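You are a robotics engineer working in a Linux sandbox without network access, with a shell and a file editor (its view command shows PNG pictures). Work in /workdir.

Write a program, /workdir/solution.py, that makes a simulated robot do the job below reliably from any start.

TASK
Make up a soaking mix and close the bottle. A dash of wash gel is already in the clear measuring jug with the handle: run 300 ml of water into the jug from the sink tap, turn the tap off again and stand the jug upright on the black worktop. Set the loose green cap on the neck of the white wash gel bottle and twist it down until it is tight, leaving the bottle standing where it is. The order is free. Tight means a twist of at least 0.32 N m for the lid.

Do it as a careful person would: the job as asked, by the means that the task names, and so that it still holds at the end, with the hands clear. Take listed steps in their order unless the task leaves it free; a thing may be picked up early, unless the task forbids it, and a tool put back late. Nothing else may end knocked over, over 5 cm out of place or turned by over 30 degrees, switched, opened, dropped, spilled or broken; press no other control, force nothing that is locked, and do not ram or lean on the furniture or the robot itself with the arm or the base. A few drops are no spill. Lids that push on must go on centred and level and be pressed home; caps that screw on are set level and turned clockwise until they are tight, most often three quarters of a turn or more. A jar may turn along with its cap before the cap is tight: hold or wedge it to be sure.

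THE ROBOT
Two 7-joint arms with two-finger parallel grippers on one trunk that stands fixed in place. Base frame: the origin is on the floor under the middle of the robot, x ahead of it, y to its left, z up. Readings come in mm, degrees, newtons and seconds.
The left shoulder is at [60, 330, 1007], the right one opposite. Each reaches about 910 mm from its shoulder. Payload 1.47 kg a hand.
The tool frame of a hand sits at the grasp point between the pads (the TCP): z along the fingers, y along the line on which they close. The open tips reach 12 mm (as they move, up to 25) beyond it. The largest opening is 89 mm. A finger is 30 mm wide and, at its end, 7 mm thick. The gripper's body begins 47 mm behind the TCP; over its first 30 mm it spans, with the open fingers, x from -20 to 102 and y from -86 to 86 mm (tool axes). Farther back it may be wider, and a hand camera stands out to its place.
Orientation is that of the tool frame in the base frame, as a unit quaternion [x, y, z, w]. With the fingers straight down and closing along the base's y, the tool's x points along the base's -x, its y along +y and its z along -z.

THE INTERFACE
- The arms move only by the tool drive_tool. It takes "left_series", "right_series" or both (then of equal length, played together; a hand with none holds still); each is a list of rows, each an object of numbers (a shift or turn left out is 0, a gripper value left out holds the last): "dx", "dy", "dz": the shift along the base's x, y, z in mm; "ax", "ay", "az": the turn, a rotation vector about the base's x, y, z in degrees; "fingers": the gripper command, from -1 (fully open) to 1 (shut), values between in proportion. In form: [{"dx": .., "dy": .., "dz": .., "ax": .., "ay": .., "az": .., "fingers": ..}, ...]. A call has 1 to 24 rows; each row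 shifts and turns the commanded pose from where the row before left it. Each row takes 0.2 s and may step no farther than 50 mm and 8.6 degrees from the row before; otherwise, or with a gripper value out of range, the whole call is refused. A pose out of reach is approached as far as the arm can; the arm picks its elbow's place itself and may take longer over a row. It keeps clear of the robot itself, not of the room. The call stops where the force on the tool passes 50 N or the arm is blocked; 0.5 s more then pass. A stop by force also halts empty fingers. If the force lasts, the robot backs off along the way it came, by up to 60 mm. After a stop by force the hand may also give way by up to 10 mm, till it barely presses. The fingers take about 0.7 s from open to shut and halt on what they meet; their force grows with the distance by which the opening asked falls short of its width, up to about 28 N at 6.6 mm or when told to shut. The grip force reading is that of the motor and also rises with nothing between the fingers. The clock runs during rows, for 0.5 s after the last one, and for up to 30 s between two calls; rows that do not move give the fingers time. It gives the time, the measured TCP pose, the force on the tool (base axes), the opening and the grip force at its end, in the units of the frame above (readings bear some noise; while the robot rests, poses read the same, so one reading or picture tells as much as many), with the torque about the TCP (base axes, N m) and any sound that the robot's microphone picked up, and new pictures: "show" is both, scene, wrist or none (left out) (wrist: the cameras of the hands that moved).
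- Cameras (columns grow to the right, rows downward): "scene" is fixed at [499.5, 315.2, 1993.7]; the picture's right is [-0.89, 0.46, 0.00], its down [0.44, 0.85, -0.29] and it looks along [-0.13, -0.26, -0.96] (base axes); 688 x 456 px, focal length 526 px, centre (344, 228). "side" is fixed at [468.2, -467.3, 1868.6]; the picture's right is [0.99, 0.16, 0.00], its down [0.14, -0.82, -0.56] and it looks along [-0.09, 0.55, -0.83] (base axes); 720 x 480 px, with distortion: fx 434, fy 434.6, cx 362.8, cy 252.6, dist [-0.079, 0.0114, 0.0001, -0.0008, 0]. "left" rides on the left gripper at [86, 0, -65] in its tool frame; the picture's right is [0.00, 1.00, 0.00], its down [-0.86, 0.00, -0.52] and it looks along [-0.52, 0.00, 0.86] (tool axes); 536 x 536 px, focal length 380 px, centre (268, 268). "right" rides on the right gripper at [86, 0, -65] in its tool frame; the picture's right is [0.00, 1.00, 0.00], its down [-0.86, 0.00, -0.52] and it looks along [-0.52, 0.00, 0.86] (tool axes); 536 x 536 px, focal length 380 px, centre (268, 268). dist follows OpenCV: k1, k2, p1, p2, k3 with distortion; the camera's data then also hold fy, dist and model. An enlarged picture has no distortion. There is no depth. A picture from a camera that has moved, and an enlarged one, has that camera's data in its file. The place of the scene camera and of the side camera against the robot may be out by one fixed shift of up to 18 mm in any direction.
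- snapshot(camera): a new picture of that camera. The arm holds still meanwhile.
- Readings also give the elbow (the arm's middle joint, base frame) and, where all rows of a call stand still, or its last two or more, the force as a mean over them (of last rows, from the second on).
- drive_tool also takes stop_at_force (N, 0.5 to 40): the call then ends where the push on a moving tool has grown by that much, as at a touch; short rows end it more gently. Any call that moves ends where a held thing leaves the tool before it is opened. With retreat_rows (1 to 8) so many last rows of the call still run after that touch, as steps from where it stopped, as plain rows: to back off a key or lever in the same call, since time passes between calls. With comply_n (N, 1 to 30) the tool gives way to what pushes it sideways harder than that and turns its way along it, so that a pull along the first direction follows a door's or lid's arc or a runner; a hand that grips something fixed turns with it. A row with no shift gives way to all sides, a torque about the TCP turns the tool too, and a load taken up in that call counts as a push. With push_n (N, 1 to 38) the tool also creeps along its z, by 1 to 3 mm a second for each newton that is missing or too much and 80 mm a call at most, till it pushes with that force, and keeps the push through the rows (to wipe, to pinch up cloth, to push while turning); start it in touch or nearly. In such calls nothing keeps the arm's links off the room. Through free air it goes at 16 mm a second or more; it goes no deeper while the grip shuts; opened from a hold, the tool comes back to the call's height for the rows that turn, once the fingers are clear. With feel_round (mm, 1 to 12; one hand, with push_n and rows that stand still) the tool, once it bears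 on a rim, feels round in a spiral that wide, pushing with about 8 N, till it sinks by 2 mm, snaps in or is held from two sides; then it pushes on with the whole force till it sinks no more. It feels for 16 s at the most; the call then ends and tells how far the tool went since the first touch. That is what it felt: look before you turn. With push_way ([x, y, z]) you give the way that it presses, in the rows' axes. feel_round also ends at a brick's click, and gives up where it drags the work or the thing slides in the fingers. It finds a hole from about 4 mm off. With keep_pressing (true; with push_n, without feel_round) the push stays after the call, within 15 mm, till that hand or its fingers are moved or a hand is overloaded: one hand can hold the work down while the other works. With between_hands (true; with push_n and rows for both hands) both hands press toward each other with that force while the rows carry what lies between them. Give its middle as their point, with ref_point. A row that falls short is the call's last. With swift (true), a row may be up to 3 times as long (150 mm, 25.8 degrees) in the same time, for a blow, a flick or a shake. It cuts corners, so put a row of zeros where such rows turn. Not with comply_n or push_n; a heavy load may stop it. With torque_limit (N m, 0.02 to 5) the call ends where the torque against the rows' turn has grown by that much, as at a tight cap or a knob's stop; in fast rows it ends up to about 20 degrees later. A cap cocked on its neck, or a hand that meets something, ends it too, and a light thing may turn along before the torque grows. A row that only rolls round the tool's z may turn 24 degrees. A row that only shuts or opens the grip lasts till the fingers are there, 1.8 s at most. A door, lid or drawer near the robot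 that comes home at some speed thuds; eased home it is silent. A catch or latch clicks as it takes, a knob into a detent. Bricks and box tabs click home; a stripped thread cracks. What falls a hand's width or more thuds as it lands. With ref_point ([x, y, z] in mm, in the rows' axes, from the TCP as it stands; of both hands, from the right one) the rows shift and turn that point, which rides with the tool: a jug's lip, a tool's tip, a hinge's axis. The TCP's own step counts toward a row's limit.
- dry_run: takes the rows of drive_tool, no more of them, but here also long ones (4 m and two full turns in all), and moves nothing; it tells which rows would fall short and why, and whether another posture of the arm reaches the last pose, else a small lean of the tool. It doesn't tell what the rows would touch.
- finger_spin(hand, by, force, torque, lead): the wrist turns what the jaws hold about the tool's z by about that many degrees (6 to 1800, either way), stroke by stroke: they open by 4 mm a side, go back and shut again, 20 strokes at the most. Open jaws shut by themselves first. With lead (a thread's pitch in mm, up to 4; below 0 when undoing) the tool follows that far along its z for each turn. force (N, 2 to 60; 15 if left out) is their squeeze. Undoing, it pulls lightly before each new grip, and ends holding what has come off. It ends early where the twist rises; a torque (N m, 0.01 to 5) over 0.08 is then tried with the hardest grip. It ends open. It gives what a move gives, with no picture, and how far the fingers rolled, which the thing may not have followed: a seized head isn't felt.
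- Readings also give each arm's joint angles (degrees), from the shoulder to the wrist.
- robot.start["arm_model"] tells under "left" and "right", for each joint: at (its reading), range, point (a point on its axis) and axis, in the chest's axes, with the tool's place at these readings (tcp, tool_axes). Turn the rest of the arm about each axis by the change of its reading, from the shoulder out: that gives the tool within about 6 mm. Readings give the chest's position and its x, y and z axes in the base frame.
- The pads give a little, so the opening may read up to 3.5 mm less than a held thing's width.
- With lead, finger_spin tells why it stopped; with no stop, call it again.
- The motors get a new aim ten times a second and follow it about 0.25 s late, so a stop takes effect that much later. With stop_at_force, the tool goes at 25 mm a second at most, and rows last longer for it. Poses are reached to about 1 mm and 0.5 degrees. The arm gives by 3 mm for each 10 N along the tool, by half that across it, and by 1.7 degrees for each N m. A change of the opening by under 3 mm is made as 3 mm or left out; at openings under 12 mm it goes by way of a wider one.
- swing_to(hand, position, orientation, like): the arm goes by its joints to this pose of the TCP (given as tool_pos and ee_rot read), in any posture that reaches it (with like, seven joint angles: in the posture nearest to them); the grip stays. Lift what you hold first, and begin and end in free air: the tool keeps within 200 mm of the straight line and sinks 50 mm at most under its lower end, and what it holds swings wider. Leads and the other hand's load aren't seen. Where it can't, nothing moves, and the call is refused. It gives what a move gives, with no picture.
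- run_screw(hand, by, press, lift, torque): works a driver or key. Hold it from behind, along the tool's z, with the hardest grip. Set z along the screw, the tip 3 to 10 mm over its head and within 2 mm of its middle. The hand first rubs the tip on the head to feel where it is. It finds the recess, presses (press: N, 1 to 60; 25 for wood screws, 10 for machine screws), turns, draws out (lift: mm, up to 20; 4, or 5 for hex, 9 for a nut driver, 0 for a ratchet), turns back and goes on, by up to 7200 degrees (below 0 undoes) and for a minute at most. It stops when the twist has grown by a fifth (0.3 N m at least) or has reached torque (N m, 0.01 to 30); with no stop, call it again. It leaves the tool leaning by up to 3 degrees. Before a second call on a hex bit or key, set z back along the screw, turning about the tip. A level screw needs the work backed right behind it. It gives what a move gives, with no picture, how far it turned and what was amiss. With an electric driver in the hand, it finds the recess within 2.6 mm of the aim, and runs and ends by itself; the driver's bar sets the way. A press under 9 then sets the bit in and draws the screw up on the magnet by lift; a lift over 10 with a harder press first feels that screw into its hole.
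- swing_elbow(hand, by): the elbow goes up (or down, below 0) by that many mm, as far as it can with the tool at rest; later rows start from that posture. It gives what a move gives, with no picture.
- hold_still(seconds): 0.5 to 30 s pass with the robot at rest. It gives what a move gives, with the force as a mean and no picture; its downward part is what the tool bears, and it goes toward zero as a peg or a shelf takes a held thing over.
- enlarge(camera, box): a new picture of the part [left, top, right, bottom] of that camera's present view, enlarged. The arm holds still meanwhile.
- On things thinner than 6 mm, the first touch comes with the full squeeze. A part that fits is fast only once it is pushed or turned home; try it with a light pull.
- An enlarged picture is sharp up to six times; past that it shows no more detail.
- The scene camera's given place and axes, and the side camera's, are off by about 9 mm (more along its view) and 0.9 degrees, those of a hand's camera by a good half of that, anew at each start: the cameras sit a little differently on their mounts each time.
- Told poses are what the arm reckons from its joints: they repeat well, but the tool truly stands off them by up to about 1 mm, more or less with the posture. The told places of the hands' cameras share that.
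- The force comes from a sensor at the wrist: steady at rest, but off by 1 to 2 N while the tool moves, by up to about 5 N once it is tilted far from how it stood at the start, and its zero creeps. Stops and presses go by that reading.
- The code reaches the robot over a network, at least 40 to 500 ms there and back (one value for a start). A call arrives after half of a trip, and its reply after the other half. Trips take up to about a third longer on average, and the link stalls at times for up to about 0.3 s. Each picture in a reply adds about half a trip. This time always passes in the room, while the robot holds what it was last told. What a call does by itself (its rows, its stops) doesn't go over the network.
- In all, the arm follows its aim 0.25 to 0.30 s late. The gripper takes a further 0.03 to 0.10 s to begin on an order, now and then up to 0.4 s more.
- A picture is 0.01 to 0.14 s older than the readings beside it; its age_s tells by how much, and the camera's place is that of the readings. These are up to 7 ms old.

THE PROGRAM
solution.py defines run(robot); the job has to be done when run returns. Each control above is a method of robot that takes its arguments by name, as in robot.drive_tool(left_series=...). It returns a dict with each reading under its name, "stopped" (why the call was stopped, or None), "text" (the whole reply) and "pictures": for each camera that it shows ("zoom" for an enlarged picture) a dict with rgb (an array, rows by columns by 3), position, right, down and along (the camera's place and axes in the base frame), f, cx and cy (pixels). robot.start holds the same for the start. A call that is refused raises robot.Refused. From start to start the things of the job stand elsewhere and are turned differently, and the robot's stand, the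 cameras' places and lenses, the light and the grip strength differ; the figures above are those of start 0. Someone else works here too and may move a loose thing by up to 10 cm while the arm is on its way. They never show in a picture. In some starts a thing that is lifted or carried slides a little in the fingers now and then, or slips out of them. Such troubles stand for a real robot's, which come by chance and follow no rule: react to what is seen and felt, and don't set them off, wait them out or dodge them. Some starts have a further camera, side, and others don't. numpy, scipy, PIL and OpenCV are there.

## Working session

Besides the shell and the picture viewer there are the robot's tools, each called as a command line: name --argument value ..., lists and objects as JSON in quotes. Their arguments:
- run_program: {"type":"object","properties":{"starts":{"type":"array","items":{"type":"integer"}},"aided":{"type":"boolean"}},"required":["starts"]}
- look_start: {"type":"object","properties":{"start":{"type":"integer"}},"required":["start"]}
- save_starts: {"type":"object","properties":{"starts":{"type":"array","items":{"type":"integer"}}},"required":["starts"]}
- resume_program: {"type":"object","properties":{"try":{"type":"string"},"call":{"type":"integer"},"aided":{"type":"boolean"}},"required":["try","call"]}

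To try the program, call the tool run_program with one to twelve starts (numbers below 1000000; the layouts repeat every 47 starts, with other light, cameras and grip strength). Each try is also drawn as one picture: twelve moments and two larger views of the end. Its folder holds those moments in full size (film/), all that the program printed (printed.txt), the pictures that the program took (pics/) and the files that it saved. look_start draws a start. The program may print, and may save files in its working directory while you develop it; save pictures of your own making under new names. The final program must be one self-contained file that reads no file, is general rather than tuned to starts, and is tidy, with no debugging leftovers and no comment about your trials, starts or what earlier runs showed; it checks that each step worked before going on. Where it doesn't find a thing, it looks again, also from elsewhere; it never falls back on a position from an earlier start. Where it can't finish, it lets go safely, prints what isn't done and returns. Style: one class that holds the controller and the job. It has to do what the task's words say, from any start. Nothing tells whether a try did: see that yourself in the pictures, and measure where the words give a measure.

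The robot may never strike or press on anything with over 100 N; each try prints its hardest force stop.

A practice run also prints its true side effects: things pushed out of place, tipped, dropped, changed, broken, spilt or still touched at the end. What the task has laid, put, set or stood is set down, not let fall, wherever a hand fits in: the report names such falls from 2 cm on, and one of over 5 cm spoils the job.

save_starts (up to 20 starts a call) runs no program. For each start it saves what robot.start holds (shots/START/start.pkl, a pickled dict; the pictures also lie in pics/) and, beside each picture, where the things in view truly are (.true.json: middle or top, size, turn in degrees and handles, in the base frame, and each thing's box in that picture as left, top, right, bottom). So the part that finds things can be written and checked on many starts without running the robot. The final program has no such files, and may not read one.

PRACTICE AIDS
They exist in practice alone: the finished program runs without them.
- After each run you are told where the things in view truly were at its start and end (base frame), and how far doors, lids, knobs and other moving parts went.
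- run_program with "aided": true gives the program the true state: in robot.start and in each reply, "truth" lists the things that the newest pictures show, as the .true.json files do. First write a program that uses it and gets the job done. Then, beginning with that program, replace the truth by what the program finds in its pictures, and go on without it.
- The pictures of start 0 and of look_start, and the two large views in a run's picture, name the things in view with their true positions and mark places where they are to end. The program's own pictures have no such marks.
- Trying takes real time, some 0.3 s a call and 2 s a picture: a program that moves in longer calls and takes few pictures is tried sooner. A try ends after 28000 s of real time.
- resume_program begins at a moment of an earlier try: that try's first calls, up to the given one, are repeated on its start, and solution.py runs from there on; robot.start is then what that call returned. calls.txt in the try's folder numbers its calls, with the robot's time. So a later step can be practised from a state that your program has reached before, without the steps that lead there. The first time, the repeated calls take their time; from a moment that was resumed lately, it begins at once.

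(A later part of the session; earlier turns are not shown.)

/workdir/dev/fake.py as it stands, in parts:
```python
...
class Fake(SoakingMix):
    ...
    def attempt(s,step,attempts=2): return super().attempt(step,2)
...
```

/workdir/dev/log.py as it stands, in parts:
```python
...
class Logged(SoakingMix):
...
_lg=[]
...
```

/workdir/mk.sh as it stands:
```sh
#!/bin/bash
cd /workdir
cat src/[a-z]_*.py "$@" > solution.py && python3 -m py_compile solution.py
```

```bash
cd /workdir; cat dev/water_only.py; cat > dev/force_fetch.py <<'E'

JUG_TILTS=(60,50,40)
_pj=Logged.plan_jug
def _plan(s):
    if not hasattr(s,'once'):
        s.once=1;return None
    return _pj(s)
Logged.plan_jug=_plan
def _stop(s): raise SystemExit
def run(robot):
    j=Logged(robot);_lg.append(j);j.attempt(j.find_sink)
    j.run_water=lambda: setattr(j,'water',300)
    j.attempt(j.fill_jug,3);j.attempt(j.clear_hands,2)
E
./mk.sh dev/log.py dev/force_fetch.py; grep -h " l n=" runs/03[678]*/log.txt | grep -o "q \[.*\]" | tr -d 'q[],' | awk '{for(i=1;i<=7;i++){if(NR==1||$i<a[i])a[i]=$i;if(NR==1||$i>b[i])b[i]=$i}}END{for(i=1;i<=7;i++)print i,a[i],b[i]}'
```

```text
def run(robot):
    j=Logged(robot);_lg.append(j)
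    j.attempt(j.find_sink);j.attempt(j.fill_jug,2);print('water',j.water,j.tap_is_shut)
1 -92 86
2 -51 50
3 -59 136
4 43 159
5 -56 50
6 17 131
7 -149 106
```

run_program --starts '[42,89,33,15]' --aided true

```text
start 42: the program ran to its end; ended at 178 s after 102 calls; force stops 0; side effects: none; picture: runs/040_start42/film.png
truly, at the start (base frame, mm): measuring jug middle [853.0, 34.0, 985.0], turned 146.0 degrees; black worktop top [630.0, 650.0, 920.0], turned -90.0 degrees; wash gel bottle middle [481.0, 178.0, 1019.0], turned -54.0 degrees
truly, at the end (base frame, mm): measuring jug middle [634.0, 141.0, 985.0], turned 166.0 degrees; black worktop top [630.0, 650.0, 920.0], turned -90.0 degrees; wash gel bottle middle [481.0, 178.0, 1019.0], turned -54.0 degrees; sink tap middle [774.0, -283.0, 997.0], turned to -0.0 degrees (shut 0.0, open 50.0); lid middle [570.0, 350.0, 928.0], turned -90.0 degrees
truly, parts that move: sink tap turns from 0 (shut) to 50 (open) degrees: -0 at the start, -0 to -0 on the way, -0 at the end

start 89: the program ran to its end; ended at 164 s after 101 calls; force stops 0; side effects: none; picture: runs/040_start89/film.png
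truly, at the start (base frame, mm): measuring jug middle [853.0, 34.0, 985.0], turned 146.0 degrees; wash gel bottle middle [481.0, 178.0, 1019.0], turned -54.0 degrees
truly, at the end (base frame, mm): measuring jug middle [635.0, 135.0, 985.0], turned 167.0 degrees; wash gel bottle middle [481.0, 178.0, 1019.0], turned -54.0 degrees; sink tap middle [774.0, -283.0, 997.0], turned to -0.0 degrees (shut 0.0, open 50.0); lid middle [570.0, 350.0, 928.0], turned -90.0 degrees
truly, parts that move: sink tap turns from 0 (shut) to 50 (open) degrees: -0 at the start, -0 to -0 on the way, -0 at the end

start 33: the program ran to its end; ended at 132 s after 79 calls; force stops 0; side effects: none; picture: runs/040_start33/film.png
truly, at the start (base frame, mm): measuring jug middle [814.0, 89.0, 985.0], turned -10.0 degrees; black worktop top [680.0, 650.0, 920.0], turned -90.0 degrees; wash gel bottle middle [550.0, 180.0, 1019.0], turned 30.0 degrees; tumble dryer power key middle [404.0, 173.0, 808.0], slid to -0.0 (shut 0.0, open 3.0); lid middle [620.0, 350.0, 928.0], turned -90.0 degrees
truly, at the end (base frame, mm): measuring jug middle [773.0, 118.0, 985.0], turned 5.0 degrees; black worktop top [680.0, 650.0, 920.0], turned -90.0 degrees; wash gel bottle middle [550.0, 180.0, 1019.0], turned 30.0 degrees; sink tap middle [824.0, -283.0, 997.0], turned to -0.0 degrees (shut 0.0, open 50.0)
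truly, parts that move: tumble dryer power key slides from 0 (shut) to 3 (open) mm: -0 at the start, -0 to -0 on the way, -0 at the end; sink tap turns from 0 (shut) to 50 (open) degrees: -0 at the start, -0 to -0 on the way, -0 at the end

start 15: the program ran to its end; ended at 135 s after 79 calls; force stops 0; side effects: none; picture: runs/040_start15/film.png
truly, at the start (base frame, mm): measuring jug middle [786.0, -1.0, 985.0], turned 97.0 degrees; black worktop top [680.0, 600.0, 920.0], turned -90.0 degrees; wash gel bottle middle [475.0, 213.0, 1019.0], turned 44.0 degrees
truly, at the end (base frame, mm): measuring jug middle [604.0, 91.0, 985.0], turned 153.0 degrees; black worktop top [680.0, 600.0, 920.0], turned -90.0 degrees; wash gel bottle middle [475.0, 213.0, 1019.0], turned 44.0 degrees; sink tap middle [824.0, -333.0, 997.0], turned to -0.0 degrees (shut 0.0, open 50.0)
truly, parts that move: sink tap turns from 0 (shut) to 50 (open) degrees: -0 at the start, -0 to -0 on the way, -0 at the end
```

```bash
cd /workdir; for s in 42 89 33 15; do echo "=== $s"; grep -v "^>>" runs/040_start$s/log.txt | sed -n '/<< find_sink/,/<< fetch_jug/p' | grep -E "locate jug|<<|!!|STOP|fingers': 1|align|PIC.*measuring" | cut -c1-230 | tail -42; done | head -150
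```

```text
=== 42
<< find_sink {'tap': [792.0, -224.4, -0.1]} cpu 0.3 water 0.0
<< set_down None cpu 0.0 water 0.0
   PIC 3 [('measuring ju', [853.0, 34.0, 985.0], 146.0, 0), ('wash gel bot', [481.0, 178.0, 1019.0], -54.0, 0), ('sink tap', [774.0, -283.0, 997.0], -0.0, None)]
   PIC 4 [('measuring ju', [853.0, 34.0, 985.0], 146.0, 0), ('wash gel bot', [481.0, 178.0, 1019.0], -54.0, 0), ('sink tap', [774.0, -283.0, 997.0], -0.0, None), ('lid', [570.0, 350.0, 928.0], -90.0, 0)]
   PIC 5 [('measuring ju', [853.0, 34.0, 985.0], 146.0, 0), ('wash gel bot', [481.0, 178.0, 1019.0], -54.0, 0), ('lid', [570.0, 350.0, 928.0], -90.0, 0), ('sink tap', [774.0, -283.0, 997.0], -0.0, None)]
   PIC 6 [('measuring ju', [853.0, 34.0, 985.0], 146.0, 0), ('wash gel bot', [481.0, 178.0, 1019.0], -54.0, 0), ('sink tap', [774.0, -283.0, 997.0], -0.0, None), ('lid', [570.0, 350.0, 928.0], -90.0, 0)]
   PIC 7 [('measuring ju', [853.0, 34.0, 985.0], 146.0, 0), ('wash gel bot', [481.0, 178.0, 1019.0], -54.0, 0), ('sink tap', [774.0, -283.0, 997.0], -0.0, None)]
     align [ 5.9  3.6 -3.4] 0.88
   PIC 8 [('measuring ju', [853.0, 34.0, 985.0], 146.0, 0), ('wash gel bot', [481.0, 178.0, 1019.0], -54.0, 0), ('sink tap', [774.0, -283.0, 997.0], -0.0, None)]
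   PIC 9 [('measuring ju', [853.0, 34.0, 985.0], 146.0, 0), ('wash gel bot', [481.0, 178.0, 1019.0], -54.0, 0), ('sink tap', [774.0, -283.0, 997.0], -0.0, None), ('lid', [570.0, 350.0, 928.0], -90.0, 0)]
   PIC 10 [('measuring ju', [853.0, 34.0, 985.0], 146.0, 0), ('wash gel bot', [481.0, 178.0, 1019.0], -54.0, 0), ('lid', [570.0, 350.0, 928.0], -90.0, 0), ('sink tap', [774.0, -283.0, 997.0], -0.0, None)]
   PIC 11 [('measuring ju', [853.0, 34.0, 985.0], 146.0, 0), ('wash gel bot', [481.0, 178.0, 1019.0], -54.0, 0), ('lid', [570.0, 350.0, 928.0], -90.0, 0), ('sink tap', [774.0, -283.0, 997.0], -0.0, None)]
   PIC 12 [('measuring ju', [853.0, 34.0, 985.0], 146.0, 0), ('wash gel bot', [481.0, 178.0, 1019.0], -54.0, 0), ('sink tap', [774.0, -283.0, 997.0], -0.0, None), ('lid', [570.0, 350.0, 928.0], -90.0, 0)]
   PIC 13 [('measuring ju', [853.0, 34.0, 985.0], 146.0, 0), ('wash gel bot', [481.0, 178.0, 1019.0], -54.0, 0), ('sink tap', [774.0, -283.0, 997.0], -0.0, None)]
   PIC 14 [('measuring ju', [853.0, 34.0, 985.0], 146.0, 0), ('wash gel bot', [481.0, 178.0, 1019.0], -54.0, 0), ('sink tap', [774.0, -283.0, 997.0], -0.0, None)]
     locate jug [868.2  23.    0. ] 0.69
<< survey {'tap': [792.0, -224.4, -0.1], 'bottle': [480.2, 177.6, 0.0], 'cap': [570.5, 348.9, 0.0], 'cup': [844.9, 199.2, 0.0], 'jug': [868.2, 23.0, 146.0]} cpu 1.4 water 0.0
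   PIC 15 [('measuring ju', [853.0, 34.0, 985.0], 146.0, 0), ('wash gel bot', [481.0, 178.0, 1019.0], -54.0, 0), ('sink tap', [774.0, -283.0, 997.0], -0.0, None), ('lid', [570.0, 350.0, 928.0], -90.0, 0)]
     locate jug [869.7  22.9   0. ] 0.77
  93.9 l n=1  {'fingers': 1.0} [829.4, -0.3, 1046.8] F [0.7, -3.1, 2.7] T [0.43, 0.27, 0.08] g 9.1 27.5 q [5, 54, 27, 51, 31, 36, -69]  
   PIC 16 [('measuring ju', [849.0, 51.0, 1016.0], 142.0, 1), ('wash gel bot', [481.0, 178.0, 1019.0], -54.0, 0), ('sink tap', [774.0, -283.0, 997.0], -0.0, None), ('lid', [570.0, 350.0, 928.0], -90.0, 0)]
     align [ 3.3 -1.1  2.3] 0.34
<< jug_slide 4.1512835438994165 cpu 0.0 water 0.0
<< take_jug None cpu 0.2 water 0.0
<< plan_stand (array([652.3175506 , 135.68786305, 233.77748224]), (array([ 673.94786215,   94.54932773,  cpu 0.1 water 0.0
 106.5 l n=24 {'stop_at_force': 3.0}  [674.7, 93.7, 1047.0] F [2.1, 0.0, 0.3] T [-0.1, 0.16, 0.09] g 9.1 27.4 q [74, 25, -48, 99, -52, 43, 92]  STOP stopped in row 19 (left hand): the force on the tool changed by as much as was as
<< set_down None cpu 0.2 water 0.0
   PIC 17 [('measuring ju', [643.0, 126.0, 985.0], -130.0, 0), ('wash gel bot', [481.0, 178.0, 1019.0], -54.0, 0), ('sink tap', [774.0, -283.0, 997.0], -0.0, None), ('lid', [570.0, 350.0, 928.0], -90.0, 0)]
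   PIC 18 [('measuring ju', [643.0, 126.0, 985.0], -130.0, 0), ('wash gel bot', [481.0, 178.0, 1019.0], -54.0, 0), ('sink tap', [774.0, -283.0, 997.0], -0.0, None), ('lid', [570.0, 350.0, 928.0], -90.0, 0)]
   PIC 19 [('measuring ju', [643.0, 126.0, 985.0], -130.0, 0), ('wash gel bot', [481.0, 178.0, 1019.0], -54.0, 0), ('sink tap', [774.0, -283.0, 997.0], -0.0, None), ('lid', [570.0, 350.0, 928.0], -90.0, 0)]
   PIC 20 [('measuring ju', [643.0, 126.0, 985.0], -130.0, 0), ('wash gel bot', [481.0, 178.0, 1019.0], -54.0, 0), ('sink tap', [774.0, -283.0, 997.0], -0.0, None)]
     locate jug [654.7 142.4   0. ] 0.35
     locate jug [655.2 141.3   0. ] 0.93
     locate jug [654.7 140.8   0. ] 0.83
<< survey {'tap': [792.0, -224.4, -0.1], 'bottle': [480.2, 177.3, 0.0], 'cap': [569.1, 349.6, 0.0], 'cup': [845.9, 199.4, 0.0], 'jug': [655.2, 141.3, 230.0]} cpu 0.5 water 0.0
<< fetch_jug None cpu 1.3 water 0.0
=== 89
<< find_sink {'tap': [791.3, -229.4, -0.3]} cpu 0.3 water 0.0
<< set_down None cpu 0.0 water 0.0
   PIC 3 [('measuring ju', [853.0, 34.0, 985.0], 146.0, 0), ('wash gel bot', [481.0, 178.0, 1019.0], -54.0, 0), ('sink tap', [774.0, -283.0, 997.0], -0.0, None)]
   PIC 4 [('measuring ju', [853.0, 34.0, 985.0], 146.0, 0), ('wash gel bot', [481.0, 178.0, 1019.0], -54.0, 0), ('sink tap', [774.0, -283.0, 997.0], -0.0, None), ('lid', [570.0, 350.0, 928.0], -90.0, 0)]
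   PIC 5 [('measuring ju', [853.0, 34.0, 985.0], 146.0, 0), ('wash gel bot', [481.0, 178.0, 1019.0], -54.0, 0), ('lid', [570.0, 350.0, 928.0], -90.0, 0), ('sink tap', [774.0, -283.0, 997.0], -0.0, None)]
   PIC 6 [('measuring ju', [853.0, 34.0, 985.0], 146.0, 0), ('wash gel bot', [481.0, 178.0, 1019.0], -54.0, 0), ('sink tap', [774.0, -283.0, 997.0], -0.0, None), ('lid', [570.0, 350.0, 928.0], -90.0, 0)]
   PIC 7 [('measuring ju', [853.0, 34.0, 985.0], 146.0, 0), ('wash gel bot', [481.0, 178.0, 1019.0], -54.0, 0), ('sink tap', [774.0, -283.0, 997.0], -0.0, None)]
     align [-15.9   6.5   7.9] 0.81
     locate jug [867.6  23.7   0. ] 0.54
   PIC 8 [('measuring ju', [853.0, 34.0, 985.0], 146.0, 0), ('wash gel bot', [481.0, 178.0, 1019.0], -54.0, 0), ('sink tap', [774.0, -283.0, 997.0], -0.0, None)]
   PIC 9 [('measuring ju', [853.0, 34.0, 985.0], 146.0, 0), ('wash gel bot', [481.0, 178.0, 1019.0], -54.0, 0), ('sink tap', [774.0, -283.0, 997.0], -0.0, None), ('lid', [570.0, 350.0, 928.0], -90.0, 0)]
   PIC 10 [('measuring ju', [853.0, 34.0, 985.0], 146.0, 0), ('wash gel bot', [481.0, 178.0, 1019.0], -54.0, 0), ('lid', [570.0, 350.0, 928.0], -90.0, 0), ('sink tap', [774.0, -283.0, 997.0], -0.0, None)]
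   PIC 11 [('measuring ju', [853.0, 34.0, 985.0], 146.0, 0), ('wash gel bot', [481.0, 178.0, 1019.0], -54.0, 0), ('lid', [570.0, 350.0, 928.0], -90.0, 0), ('sink tap', [774.0, -283.0, 997.0], -0.0, None)]
   PIC 12 [('measuring ju', [853.0, 34.0, 985.0], 146.0, 0), ('wash gel bot', [481.0, 178.0, 1019.0], -54.0, 0), ('sink tap', [774.0, -283.0, 997.0], -0.0, None), ('lid', [570.0, 350.0, 928.0], -90.0, 0)]
   PIC 13 [('measuring ju', [853.0, 34.0, 985.0], 146.0, 0), ('wash gel bot', [481.0, 178.0, 1019.0], -54.0, 0), ('sink tap', [774.0, -283.0, 997.0], -0.0, None)]
   PIC 14 [('measuring ju', [853.0, 34.0, 985.0], 146.0, 0), ('wash gel bot', [481.0, 178.0, 1019.0], -54.0, 0), ('sink tap', [774.0, -283.0, 997.0], -0.0, None)]
     locate jug [866.8  23.    0. ] 0.69
<< survey {'tap': [791.3, -229.4, -0.3], 'jug': [866.8, 23.0, 146.0], 'cup': [844.5, 199.9, 0.0], 'bottle': [479.9, 177.9, 0.0], 'cap': [569.3, 349.3, 0.0]} cpu 1.4 water 0.0
   PIC 15 [('measuring ju', [853.0, 34.0, 985.0], 146.0, 0), ('wash gel bot', [481.0, 178.0, 1019.0], -54.0, 0), ('sink tap', [774.0, -283.0, 997.0], -0.0, None), ('lid', [570.0, 350.0, 928.0], -90.0, 0)]
     locate jug [869.6  23.3   0. ] 0.83
  86.3 l n=1  {'fingers': 1.0} [828.9, -0.9, 1047.0] F [-1.1, 0.7, 1.4] T [0.06, 0.16, 0.01] g 9.2 27.7 q [6, 54, 24, 51, 34, 37, -70]  
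   PIC 16 [('measuring ju', [849.0, 50.0, 1017.0], 142.0, 1), ('wash gel bot', [481.0, 178.0, 1019.0], -54.0, 0), ('sink tap', [774.0, -283.0, 997.0], -0.0, None), ('lid', [570.0, 350.0, 928.0], -90.0, 0)]
     align [ 3.1 -2.5  2.1] 0.42
<< jug_slide 4.496861136852403 cpu 0.0 water 0.0
<< take_jug None cpu 0.2 water 0.0
<< plan_stand (array([652.96215718, 131.2735802 , 234.29280344]), (array([ 675.93345752,   89.84081076,  cpu 0.1 water 0.0
  97.9 l n=23 {'stop_at_force': 3.0}  [675.6, 89.0, 1048.3] F [0.5, 1.4, 0.9] T [-0.22, 0.06, -0.12] g 8.7 27.9 q [78, 28, -54, 99, -46, 41, 89]  STOP stopped in row 18 (left hand): the force on the tool changed by as much as was 
<< set_down None cpu 0.2 water 0.0
   PIC 17 [('measuring ju', [642.0, 120.0, 985.0], -128.0, 0), ('wash gel bot', [481.0, 178.0, 1019.0], -54.0, 0), ('sink tap', [774.0, -283.0, 997.0], -0.0, None), ('lid', [570.0, 350.0, 928.0], -90.0, 0)]
   PIC 18 [('measuring ju', [642.0, 120.0, 985.0], -128.0, 0), ('wash gel bot', [481.0, 178.0, 1019.0], -54.0, 0), ('sink tap', [774.0, -283.0, 997.0], -0.0, None), ('lid', [570.0, 350.0, 928.0], -90.0, 0)]
   PIC 19 [('measuring ju', [642.0, 120.0, 985.0], -128.0, 0), ('wash gel bot', [481.0, 178.0, 1019.0], -54.0, 0), ('sink tap', [774.0, -283.0, 997.0], -0.0, None), ('lid', [570.0, 350.0, 928.0], -90.0, 0)]
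   PIC 20 [('measuring ju', [642.0, 120.0, 985.0], -128.0, 0), ('wash gel bot', [481.0, 178.0, 1019.0], -54.0, 0), ('sink tap', [774.0, -283.0, 997.0], -0.0, None)]
     locate jug [653.6 135.9   0. ] 0.50
     locate jug [653.6 136.5   0. ] 0.94
     locate jug [653.5 136.9   0. ] 0.82
<< survey {'tap': [791.3, -229.4, -0.3], 'jug': [653.6, 136.5, 232.0], 'cup': [844.7, 199.9, 0.0], 'bottle': [480.5, 178.1, 0.0], 'cap': [569.3, 348.6, 0.0]} cpu 0.5 water 0.0
<< fetch_jug None cpu 1.4 water 0.0
=== 33
<< find_sink {'tap': [842.0, -224.2, -0.4]} cpu 0.4 water 0.0
<< set_down None cpu 0.0 water 0.0
   PIC 3 [('measuring ju', [814.0, 89.0, 985.0], -10.0, 0), ('wash gel bot', [550.0, 180.0, 1019.0], 30.0, 0), ('sink tap', [824.0, -283.0, 997.0], -0.0, None), ('lid', [620.0, 350.0, 928.0], -90.0, 0)]
   PIC 4 [('measuring ju', [814.0, 89.0, 985.0], -10.0, 0), ('wash gel bot', [550.0, 180.0, 1019.0], 30.0, 0), ('sink tap', [824.0, -283.0, 997.0], -0.0, None)]
   PIC 5 [('measuring ju', [814.0, 89.0, 985.0], -10.0, 0), ('wash gel bot', [550.0, 180.0, 1019.0], 30.0, 0), ('lid', [620.0, 350.0, 928.0], -90.0, 0), ('sink tap', [824.0, -283.0, 997.0], -0.0, None)]
   PIC 6 [('measuring ju', [814.0, 89.0, 985.0], -10.0, 0), ('wash gel bot', [550.0, 180.0, 1019.0], 30.0, 0), ('lid', [620.0, 350.0, 928.0], -90.0, 0), ('sink tap', [824.0, -283.0, 997.0], -0.0, None)]
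   PIC 7 [('measuring ju', [814.0, 89.0, 985.0], -10.0, 0), ('wash gel bot', [550.0, 180.0, 1019.0], 30.0, 0), ('sink tap', [824.0, -283.0, 997.0], -0.0, None)]
     align [ 6.2  3.4 -7.5] 0.82
     locate jug [793.3  92.4   0. ] 0.90
<< survey {'tap': [842.0, -224.2, -0.4], 'jug': [793.3, 92.4, 350.0], 'cup': [901.2, 199.1, 0.0], 'bottle': [549.2, 179.5, 0.0], 'cap': [620.1, 349.9, 0.0]} cpu 0.5 water 0.0
   PIC 8 [('measuring ju', [814.0, 89.0, 985.0], -10.0, 0), ('wash gel bot', [550.0, 180.0, 1019.0], 30.0, 0), ('sink tap', [824.0, -283.0, 997.0], -0.0, None), ('lid', [620.0, 350.0, 928.0], -90.0, 0)]
     locate jug [794.1  92.4   0. ] 0.81
  58.0 l n=1  {'fingers': 1.0} [750.0, 75.3, 1047.4] F [-0.9, -0.1, 2.0] T [0.09, -0.06, 0.1] g 9.7 28.0 q [16, 32, -10, 79, 72, 56, -100]  
   PIC 9 [('measuring ju', [811.0, 101.0, 1017.0], -15.0, 1), ('wash gel bot', [550.0, 180.0, 1019.0], 30.0, 0), ('sink tap', [824.0, -283.0, 997.0], -0.0, None), ('lid', [620.0, 350.0, 928.0], -90.0, 0)]
     align [ 2.2 -2.6  2.9] 0.28
<< jug_slide 4.431294741593234 cpu 0.0 water 0.0
<< take_jug None cpu 0.1 water 0.0
<< plan_stand (array([744.39490074, 136.50704873, 449.60823221]), (array([ 768.64304938,   95.89165285,  cpu 0.2 water 0.0
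  70.1 l n=23 {'stop_at_force': 3.0}  [768.5, 94.9, 1047.9] F [-0.1, 0.3, -0.2] T [-0.04, -0.07, -0.07] g 8.8 28.1 q [71, 61, -75, 76, 11, 39, 54]  STOP stopped in row 19 (left hand): the force on the tool changed by as much as wa
<< set_down None cpu 0.3 water 0.0
   PIC 10 [('measuring ju', [753.0, 161.0, 985.0], 82.0, 0), ('wash gel bot', [550.0, 180.0, 1019.0], 30.0, 0), ('sink tap', [824.0, -283.0, 997.0], -0.0, None), ('lid', [620.0, 350.0, 928.0], -90.0, 0)]
   PIC 11 [('measuring ju', [753.0, 161.0, 985.0], 82.0, 0), ('wash gel bot', [550.0, 180.0, 1019.0], 30.0, 0), ('sink tap', [824.0, -283.0, 997.0], -0.0, None), ('lid', [620.0, 350.0, 928.0], -90.0, 0)]
   PIC 12 [('measuring ju', [753.0, 161.0, 985.0], 82.0, 0), ('wash gel bot', [550.0, 180.0, 1019.0], 30.0, 0), ('sink tap', [824.0, -283.0, 997.0], -0.0, None), ('lid', [620.0, 350.0, 928.0], -90.0, 0)]
   PIC 13 [('measuring ju', [753.0, 161.0, 985.0], 82.0, 0), ('wash gel bot', [550.0, 180.0, 1019.0], 30.0, 0), ('sink tap', [824.0, -283.0, 997.0], -0.0, None)]
     locate jug [750.7 141.    0. ] 0.66
     locate jug [750.  140.5   0. ] 0.93
<< survey {'tap': [842.0, -224.2, -0.4], 'jug': [750.0, 140.5, 84.0], 'cup': [902.2, 200.3, 0.0], 'bottle': [549.4, 179.3, 0.0], 'cap': [620.3, 349.5, 0.0]} cpu 0.8 water 0.0
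<< fetch_jug None cpu 1.2 water 0.0
=== 15
<< find_sink {'tap': [839.9, -277.0, -0.1]} cpu 0.3 water 0.0
<< set_down None cpu 0.0 water 0.0
   PIC 3 [('measuring ju', [786.0, -1.0, 985.0], 97.0, 0), ('wash gel bot', [475.0, 213.0, 1019.0], 44.0, 0), ('sink tap', [824.0, -333.0, 997.0], -0.0, None)]
   PIC 4 [('measuring ju', [786.0, -1.0, 985.0], 97.0, 0), ('wash gel bot', [475.0, 213.0, 1019.0], 44.0, 0), ('sink tap', [824.0, -333.0, 997.0], -0.0, None)]
   PIC 5 [('measuring ju', [786.0, -1.0, 985.0], 97.0, 0), ('wash gel bot', [475.0, 213.0, 1019.0], 44.0, 0), ('lid', [620.0, 300.0, 928.0], -90.0, 0), ('sink tap', [824.0, -333.0, 997.0], -0.0, None)]
   PIC 6 [('measuring ju', [786.0, -1.0, 985.0], 97.0, 0), ('wash gel bot', [475.0, 213.0, 1019.0], 44.0, 0), ('lid', [620.0, 300.0, 928.0], -90.0, 0), ('sink tap', [824.0, -333.0, 997.0], -0.0, None)]
   PIC 7 [('measuring ju', [786.0, -1.0, 985.0], 97.0, 0), ('wash gel bot', [475.0, 213.0, 1019.0], 44.0, 0), ('sink tap', [824.0, -333.0, 997.0], -0.0, None)]
     align [-5.8  3.8  1.5] 0.87
     locate jug [787.9 -21.7   0. ] 0.87
<< survey {'tap': [839.9, -277.0, -0.1], 'jug': [787.9, -21.7, 98.0], 'cap': [619.0, 297.9, 0.0], 'bottle': [474.2, 212.9, 0.0], 'cup': [864.5, 149.1, 0.0]} cpu 0.5 water 0.0
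   PIC 8 [('measuring ju', [786.0, -1.0, 985.0], 97.0, 0), ('wash gel bot', [475.0, 213.0, 1019.0], 44.0, 0), ('sink tap', [824.0, -333.0, 997.0], -0.0, None), ('lid', [620.0, 300.0, 928.0], -90.0, 0)]
     locate jug [788.7 -21.    0. ] 0.85
  56.6 l n=1  {'fingers': 1.0} [770.6, -64.1, 1046.3] F [-0.2, -0.1, 0.0] T [-0.04, 0.0, 0.01] g 10.5 28.3 q [17, 40, 14, 74, -60, 11, 50]  
   PIC 9 [('measuring ju', [773.0, 9.0, 1017.0], 95.0, 1), ('wash gel bot', [475.0, 213.0, 1019.0], 44.0, 0), ('sink tap', [824.0, -333.0, 997.0], -0.0, None), ('lid', [620.0, 300.0, 928.0], -90.0, 0)]
     align [2.1 1.3 2.6] 0.41
<< jug_slide 3.560525716411691 cpu 0.0 water 0.0
<< take_jug None cpu 0.1 water 0.0
<< plan_stand (array([700.28957874,  83.16195692, 107.06750102]), (array([ 689.19577411,   37.69978832,  cpu 0.1 water 0.0
  68.7 l n=24 {'stop_at_force': 3.0}  [688.8, 37.6, 1046.2] F [0.4, 0.1, -1.2] T [-0.09, -0.17, -0.03] g 10.5 28.0 q [7, 17, 17, 103, -88, 11, 85]  STOP stopped in row 19 (left hand): the force on the tool changed by as much as wa
<< set_down None cpu 0.3 water 0.0
   PIC 10 [('measuring ju', [698.0, 105.0, 985.0], 104.0, 0), ('wash gel bot', [475.0, 213.0, 1019.0], 44.0, 0), ('sink tap', [824.0, -333.0, 997.0], -0.0, None)]
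   PIC 11 [('measuring ju', [698.0, 105.0, 985.0], 104.0, 0), ('wash gel bot', [475.0, 213.0, 1019.0], 44.0, 0), ('sink tap', [824.0, -333.0, 997.0], -0.0, None), ('lid', [620.0, 300.0, 928.0], -90.0, 0)]
   PIC 12 [('measuring ju', [698.0, 105.0, 985.0], 104.0, 0), ('wash gel bot', [475.0, 213.0, 1019.0], 44.0, 0), ('sink tap', [824.0, -333.0, 997.0], -0.0, None), ('lid', [620.0, 300.0, 928.0], -90.0, 0)]
   PIC 13 [('measuring ju', [698.0, 105.0, 985.0], 104.0, 0), ('wash gel bot', [475.0, 213.0, 1019.0], 44.0, 0), ('sink tap', [824.0, -333.0, 997.0], -0.0, None)]
     locate jug [702.6  85.1   0. ] 0.92
     locate jug [702.   85.1   0. ] 0.72
<< survey {'tap': [839.9, -277.0, -0.1], 'jug': [702.6, 85.1, 104.0], 'cap': [619.7, 300.7, 0.0], 'bottle': [474.5, 213.2, 0.0], 'cup': [864.8, 149.3, 0.0]} cpu 0.6 water 0.0
<< fetch_jug None cpu 1.3 water 0.0
```

View /workdir/runs/040_start42/film.png

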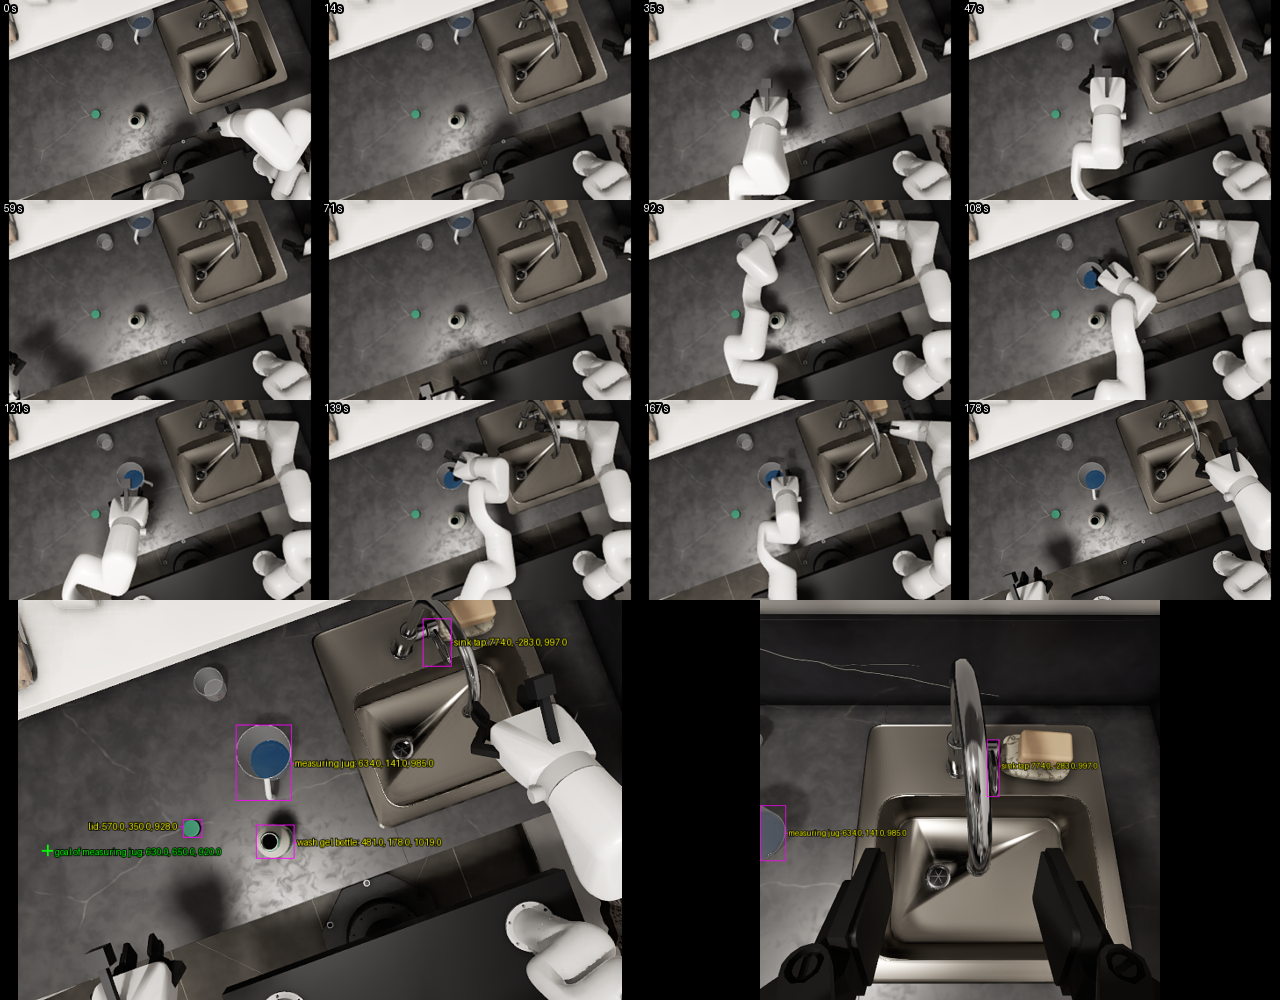

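```bash
cd /workdir; ./mk.sh; timeout 570 python3 dev/fake.py 100 300
```

```text
[('jug t40', 198), ('turn t0 s100', 129), ('held', 124), ('cap t0', 114), ('palm t12 s84', 49), ('cap t15', 47), ('turn t15 s100', 26), ('cap t25', 23), ('fetch', 15), ('turn t15 s70', 12), ('jug t50', 11), ('cap t35', 11), ('palm t22 s84', 10), ('turn t25 s70', 9), ('turn t35 s70', 8), ('turn t25 s45', 6), ('cap t45', 5), ('palm t12 s49', 5), ('palm t32 s49', 5), ('palm t32 s84', 4), ('turn t25 s100', 4), ('turn t15 s45', 3), ('jug t60', 2), ('turn t35 s45', 2), ('skip(420, 380, 1420)', 2), ('palm t22 s49', 2), ('turn t45 s70', 1), ('palm t42 s84', 1)]
dist [ 822.9 1008.  1679.2 2635. ] cpu [ 2.5   7.74 15.7 ]
132 {'tap': [840, -276], 'cap': [620, 300], 'jug': [911, 30, 175], 'bot': [768, 85], 'cup': [916, 179]} ['fetch', 'cap t35', 'turn t45 s70', 'held'] ['fill_jug: the left hand finds no grip on the jug', 'Not done: the water'] 0 15.7
194 {'tap': [840, -176], 'cap': [620, 400], 'jug': [860, 123, -7], 'bot': [590, 534], 'cup': [690, 204]} ['fetch', 'jug t50', 'jug t40', 'skip(420, 380, 1420)', 'cap t15', 'turn t15 s100', 'palm t12 s84 R1014'] ['clear_hands: the left hand finds no free way'] 1652 5.1
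257 {'tap': [840, -176], 'cap': [620, 400], 'jug': [905, 70, -32], 'bot': [582, 526], 'cup': [769, 356]} ['fetch', 'jug t60', 'jug t40', 'skip(420, 380, 1420)', 'cap t0', 'turn t0 s100', 'palm t12 s84 R1003'] ['clear_hands: the left hand finds no free way'] 1199 2.8
299 {'tap': [840, -176], 'cap': [620, 400], 'jug': [924, 62, 169], 'bot': [452, 362], 'cup': [732, 339]} ['fetch', 'cap t0', 'turn t0 s100', 'held'] ['fill_jug: the left hand finds no grip on the jug', 'Not done: the water'] 0 1.2
```

```bash
cd /workdir; JX=-400,-50 BX=-60,77 timeout 570 python3 dev/fake.py 300 360 | cut -c1-330
```

```text
[('jug t40', 60), ('cap t35', 24), ('cap t25', 14), ('cap t45', 13), ('held', 12), ('turn t35 s45', 11), ('turn t45 s45', 10), ('turn t45 s70', 8), ('palm t32 s49', 7), ('turn t25 s45', 7), ('turn t35 s70', 5), ('palm t42 s49', 5), ('palm t22 s84', 5), ('palm t32 s84', 4), ('turn t25 s70', 4), ('turn t25 s100', 3), ('palm t22 s4
dist [ 798.9  974.  1267.2 1580. ] cpu [10.5  17.69 26.2 ]
303 {'tap': [790, -276], 'cap': [570, 300], 'jug': [536, 157, -81], 'bot': [842, 39], 'cup': [684, 242]} ['jug t40'] ['close_bottle: no grip on the cap takes it to the bottle', 'Not done: the cap'] 896 5.6
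306 {'tap': [840, -276], 'cap': [620, 300], 'jug': [545, -5, 129], 'bot': [913, 384], 'cup': [914, 29]} ['jug t40'] ['close_bottle: no grip on the cap takes it to the bottle', 'Not done: the cap'] 822 5.9
312 {'tap': [740, -226], 'cap': [520, 350], 'jug': [451, 80, -23], 'bot': [801, 256], 'cup': [703, 197]} ['jug t40', 'cap t35', 'turn t35 s45', 'turn t45 s45'] ['close_bottle: the palm does not get onto the cap', 'Not done: the cap'] 1102 15.0
314 {'tap': [790, -176], 'cap': [570, 400], 'jug': [706, 188, -52], 'bot': [825, 434], 'cup': [805, 282]} ['jug t40', 'cap t45', 'turn t45 s45'] ['close_bottle: the palm does not get onto the cap', 'Not done: the cap'] 1006 22.0
315 {'tap': [790, -176], 'cap': [570, 400], 'jug': [698, 138, 86], 'bot': [866, 418], 'cup': [568, 319]} ['jug t40'] ['close_bottle: no grip on the cap takes it to the bottle', 'Not done: the cap'] 950 5.0
319 {'tap': [840, -276], 'cap': [620, 300], 'jug': [660, -2, -125], 'bot': [833, 10], 'cup': [697, 236]} ['jug t40'] ['close_bottle: no grip on the cap takes it to the bottle', 'Not done: the cap'] 872 5.9
323 {'tap': [840, -276], 'cap': [620, 300], 'jug': [477, 68, -82], 'bot': [793, 199], 'cup': [766, 77]} ['jug t40', 'cap t35', 'turn t45 s45', 'turn t45 s70', 'palm t42 s49 R904'] ['close_bottle: the palm does not get onto the cap'] 955 25.8
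324 {'tap': [790, -276], 'cap': [570, 300], 'jug': [629, 131, -23], 'bot': [789, -9], 'cup': [743, 194]} ['jug t40', 'cap t45'] ["close_bottle: the left hand cannot turn at the bottle's neck", 'Not done: the cap'] 939 16.3
327 {'tap': [790, -226], 'cap': [570, 350], 'jug': [469, 152, -129], 'bot': [836, 83], 'cup': [820, 248]} ['jug t40'] ['close_bottle: no grip on the cap takes it to the bottle', 'Not done: the cap'] 930 5.4
329 {'tap': [840, -276], 'cap': [620, 300], 'jug': [528, -16, -45], 'bot': [852, 393], 'cup': [834, 108]} ['jug t40', 'cap t45'] ["close_bottle: the left hand cannot turn at the bottle's neck", 'Not done: the cap'] 1070 15.5
330 {'tap': [790, -176], 'cap': [570, 400], 'jug': [713, 261, -81], 'bot': [847, 185], 'cup': [598, 164]} ['jug t40', 'cap t45'] ['close_bottle: no grip on the cap takes it to the bottle', "close_bottle: the left hand cannot turn at the bottle's neck", 'Not done: the cap'] 1515 10.7
333 {'tap': [740, -176], 'cap': [520, 400], 'jug': [631, 195, 110], 'bot': [813, 377], 'cup': [750, 275]} ['jug t40', 'cap t35', 'turn t45 s70'] ['close_bottle: the palm does not get onto the cap', 'Not done: the cap'] 974 12.8
335 {'tap': [740, -276], 'cap': [520, 300], 'jug': [503, 18, -44], 'bot': [810, 135], 'cup': [597, 132]} ['jug t40', 'cap t45', 'turn t45 s45'] ['close_bottle: the palm does not get onto the cap', 'Not done: the cap'] 799 26.2
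337 {'tap': [740, -276], 'cap': [520, 300], 'jug': [369, 0, -124], 'bot': [811, 7], 'cup': [582, 74]} ['jug t40'] ['close_bottle: no grip on the cap takes it to the bottle', 'Not done: the cap'] 798 4.5
340 {'tap': [740, -176], 'cap': [520, 400], 'jug': [537, 249, 60], 'bot': [813, 359], 'cup': [775, 136]} ['jug t40', 'cap t35', 'turn t45 s70', 'turn t45 s45'] ['close_bottle: the palm does not get onto the cap', 'Not done: the cap'] 985 13.0
342 {'tap': [840, -226], 'cap': [620, 350], 'jug': [605, 43, -138], 'bot': [846, 424], 'cup': [799, 80]} ['jug t40', 'cap t45'] ["close_bottle: the left hand cannot turn at the bottle's neck", 'Not done: the cap'] 1214 15.8
347 {'tap': [840, -276], 'cap': [620, 300], 'jug': [546, 201, 144], 'bot': [837, 443], 'cup': [912, 265]} ['jug t40', 'cap t45', 'turn t45 s45'] ['close_bottle: the palm does not get onto the cap', 'Not done: the cap'] 993 23.1
349 {'tap': [840, -226], 'cap': [620, 350], 'jug': [478, 135, 177], 'bot': [896, 400], 'cup': [792, 276]} ['jug t40'] ['close_bottle: no grip on the cap takes it to the bottle', 'Not done: the cap'] 981 6.0
350 {'tap': [790, -176], 'cap': [570, 400], 'jug': [546, 190, 60], 'bot': [830, 424], 'cup': [672, 125]} ['jug t40', 'cap t45', 'turn t45 s45'] ['close_bottle: the palm does not get onto the cap', 'Not done: the cap'] 968 21.4
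351 {'tap': [790, -226], 'cap': [570, 350], 'jug': [566, 43, 18], 'bot': [809, 43], 'cup': [598, 272]} ['jug t40', 'cap t45'] ["close_bottle: the left hand cannot turn at the bottle's neck", 'Not done: the cap'] 795 17.1
354 {'tap': [840, -226], 'cap': [620, 350], 'jug': [634, 22, 155], 'bot': [903, 61], 'cup': [647, 150]} ['jug t40'] ['close_bottle: no grip on the cap takes it to the bottle', 'Not done: the cap'] 869 5.1
355 {'tap': [790, -276], 'cap': [570, 300], 'jug': [694, 145, -76], 'bot': [825, 71], 'cup': [653, 279]} ['jug t40', 'cap t45'] ["close_bottle: the left hand cannot turn at the bottle's neck", 'Not done: the cap'] 932 17.5
358 {'tap': [840, -226], 'cap': [620, 350], 'jug': [753, 40, 150], 'bot': [839, 311], 'cup': [747, 250]} ['jug t40', 'cap t45', 'turn t45 s45'] ["close_bottle: the left hand cannot turn at the bottle's neck", 'close_bottle: the palm does not get onto the cap', 'Not done: the cap'] 999 19.4
```

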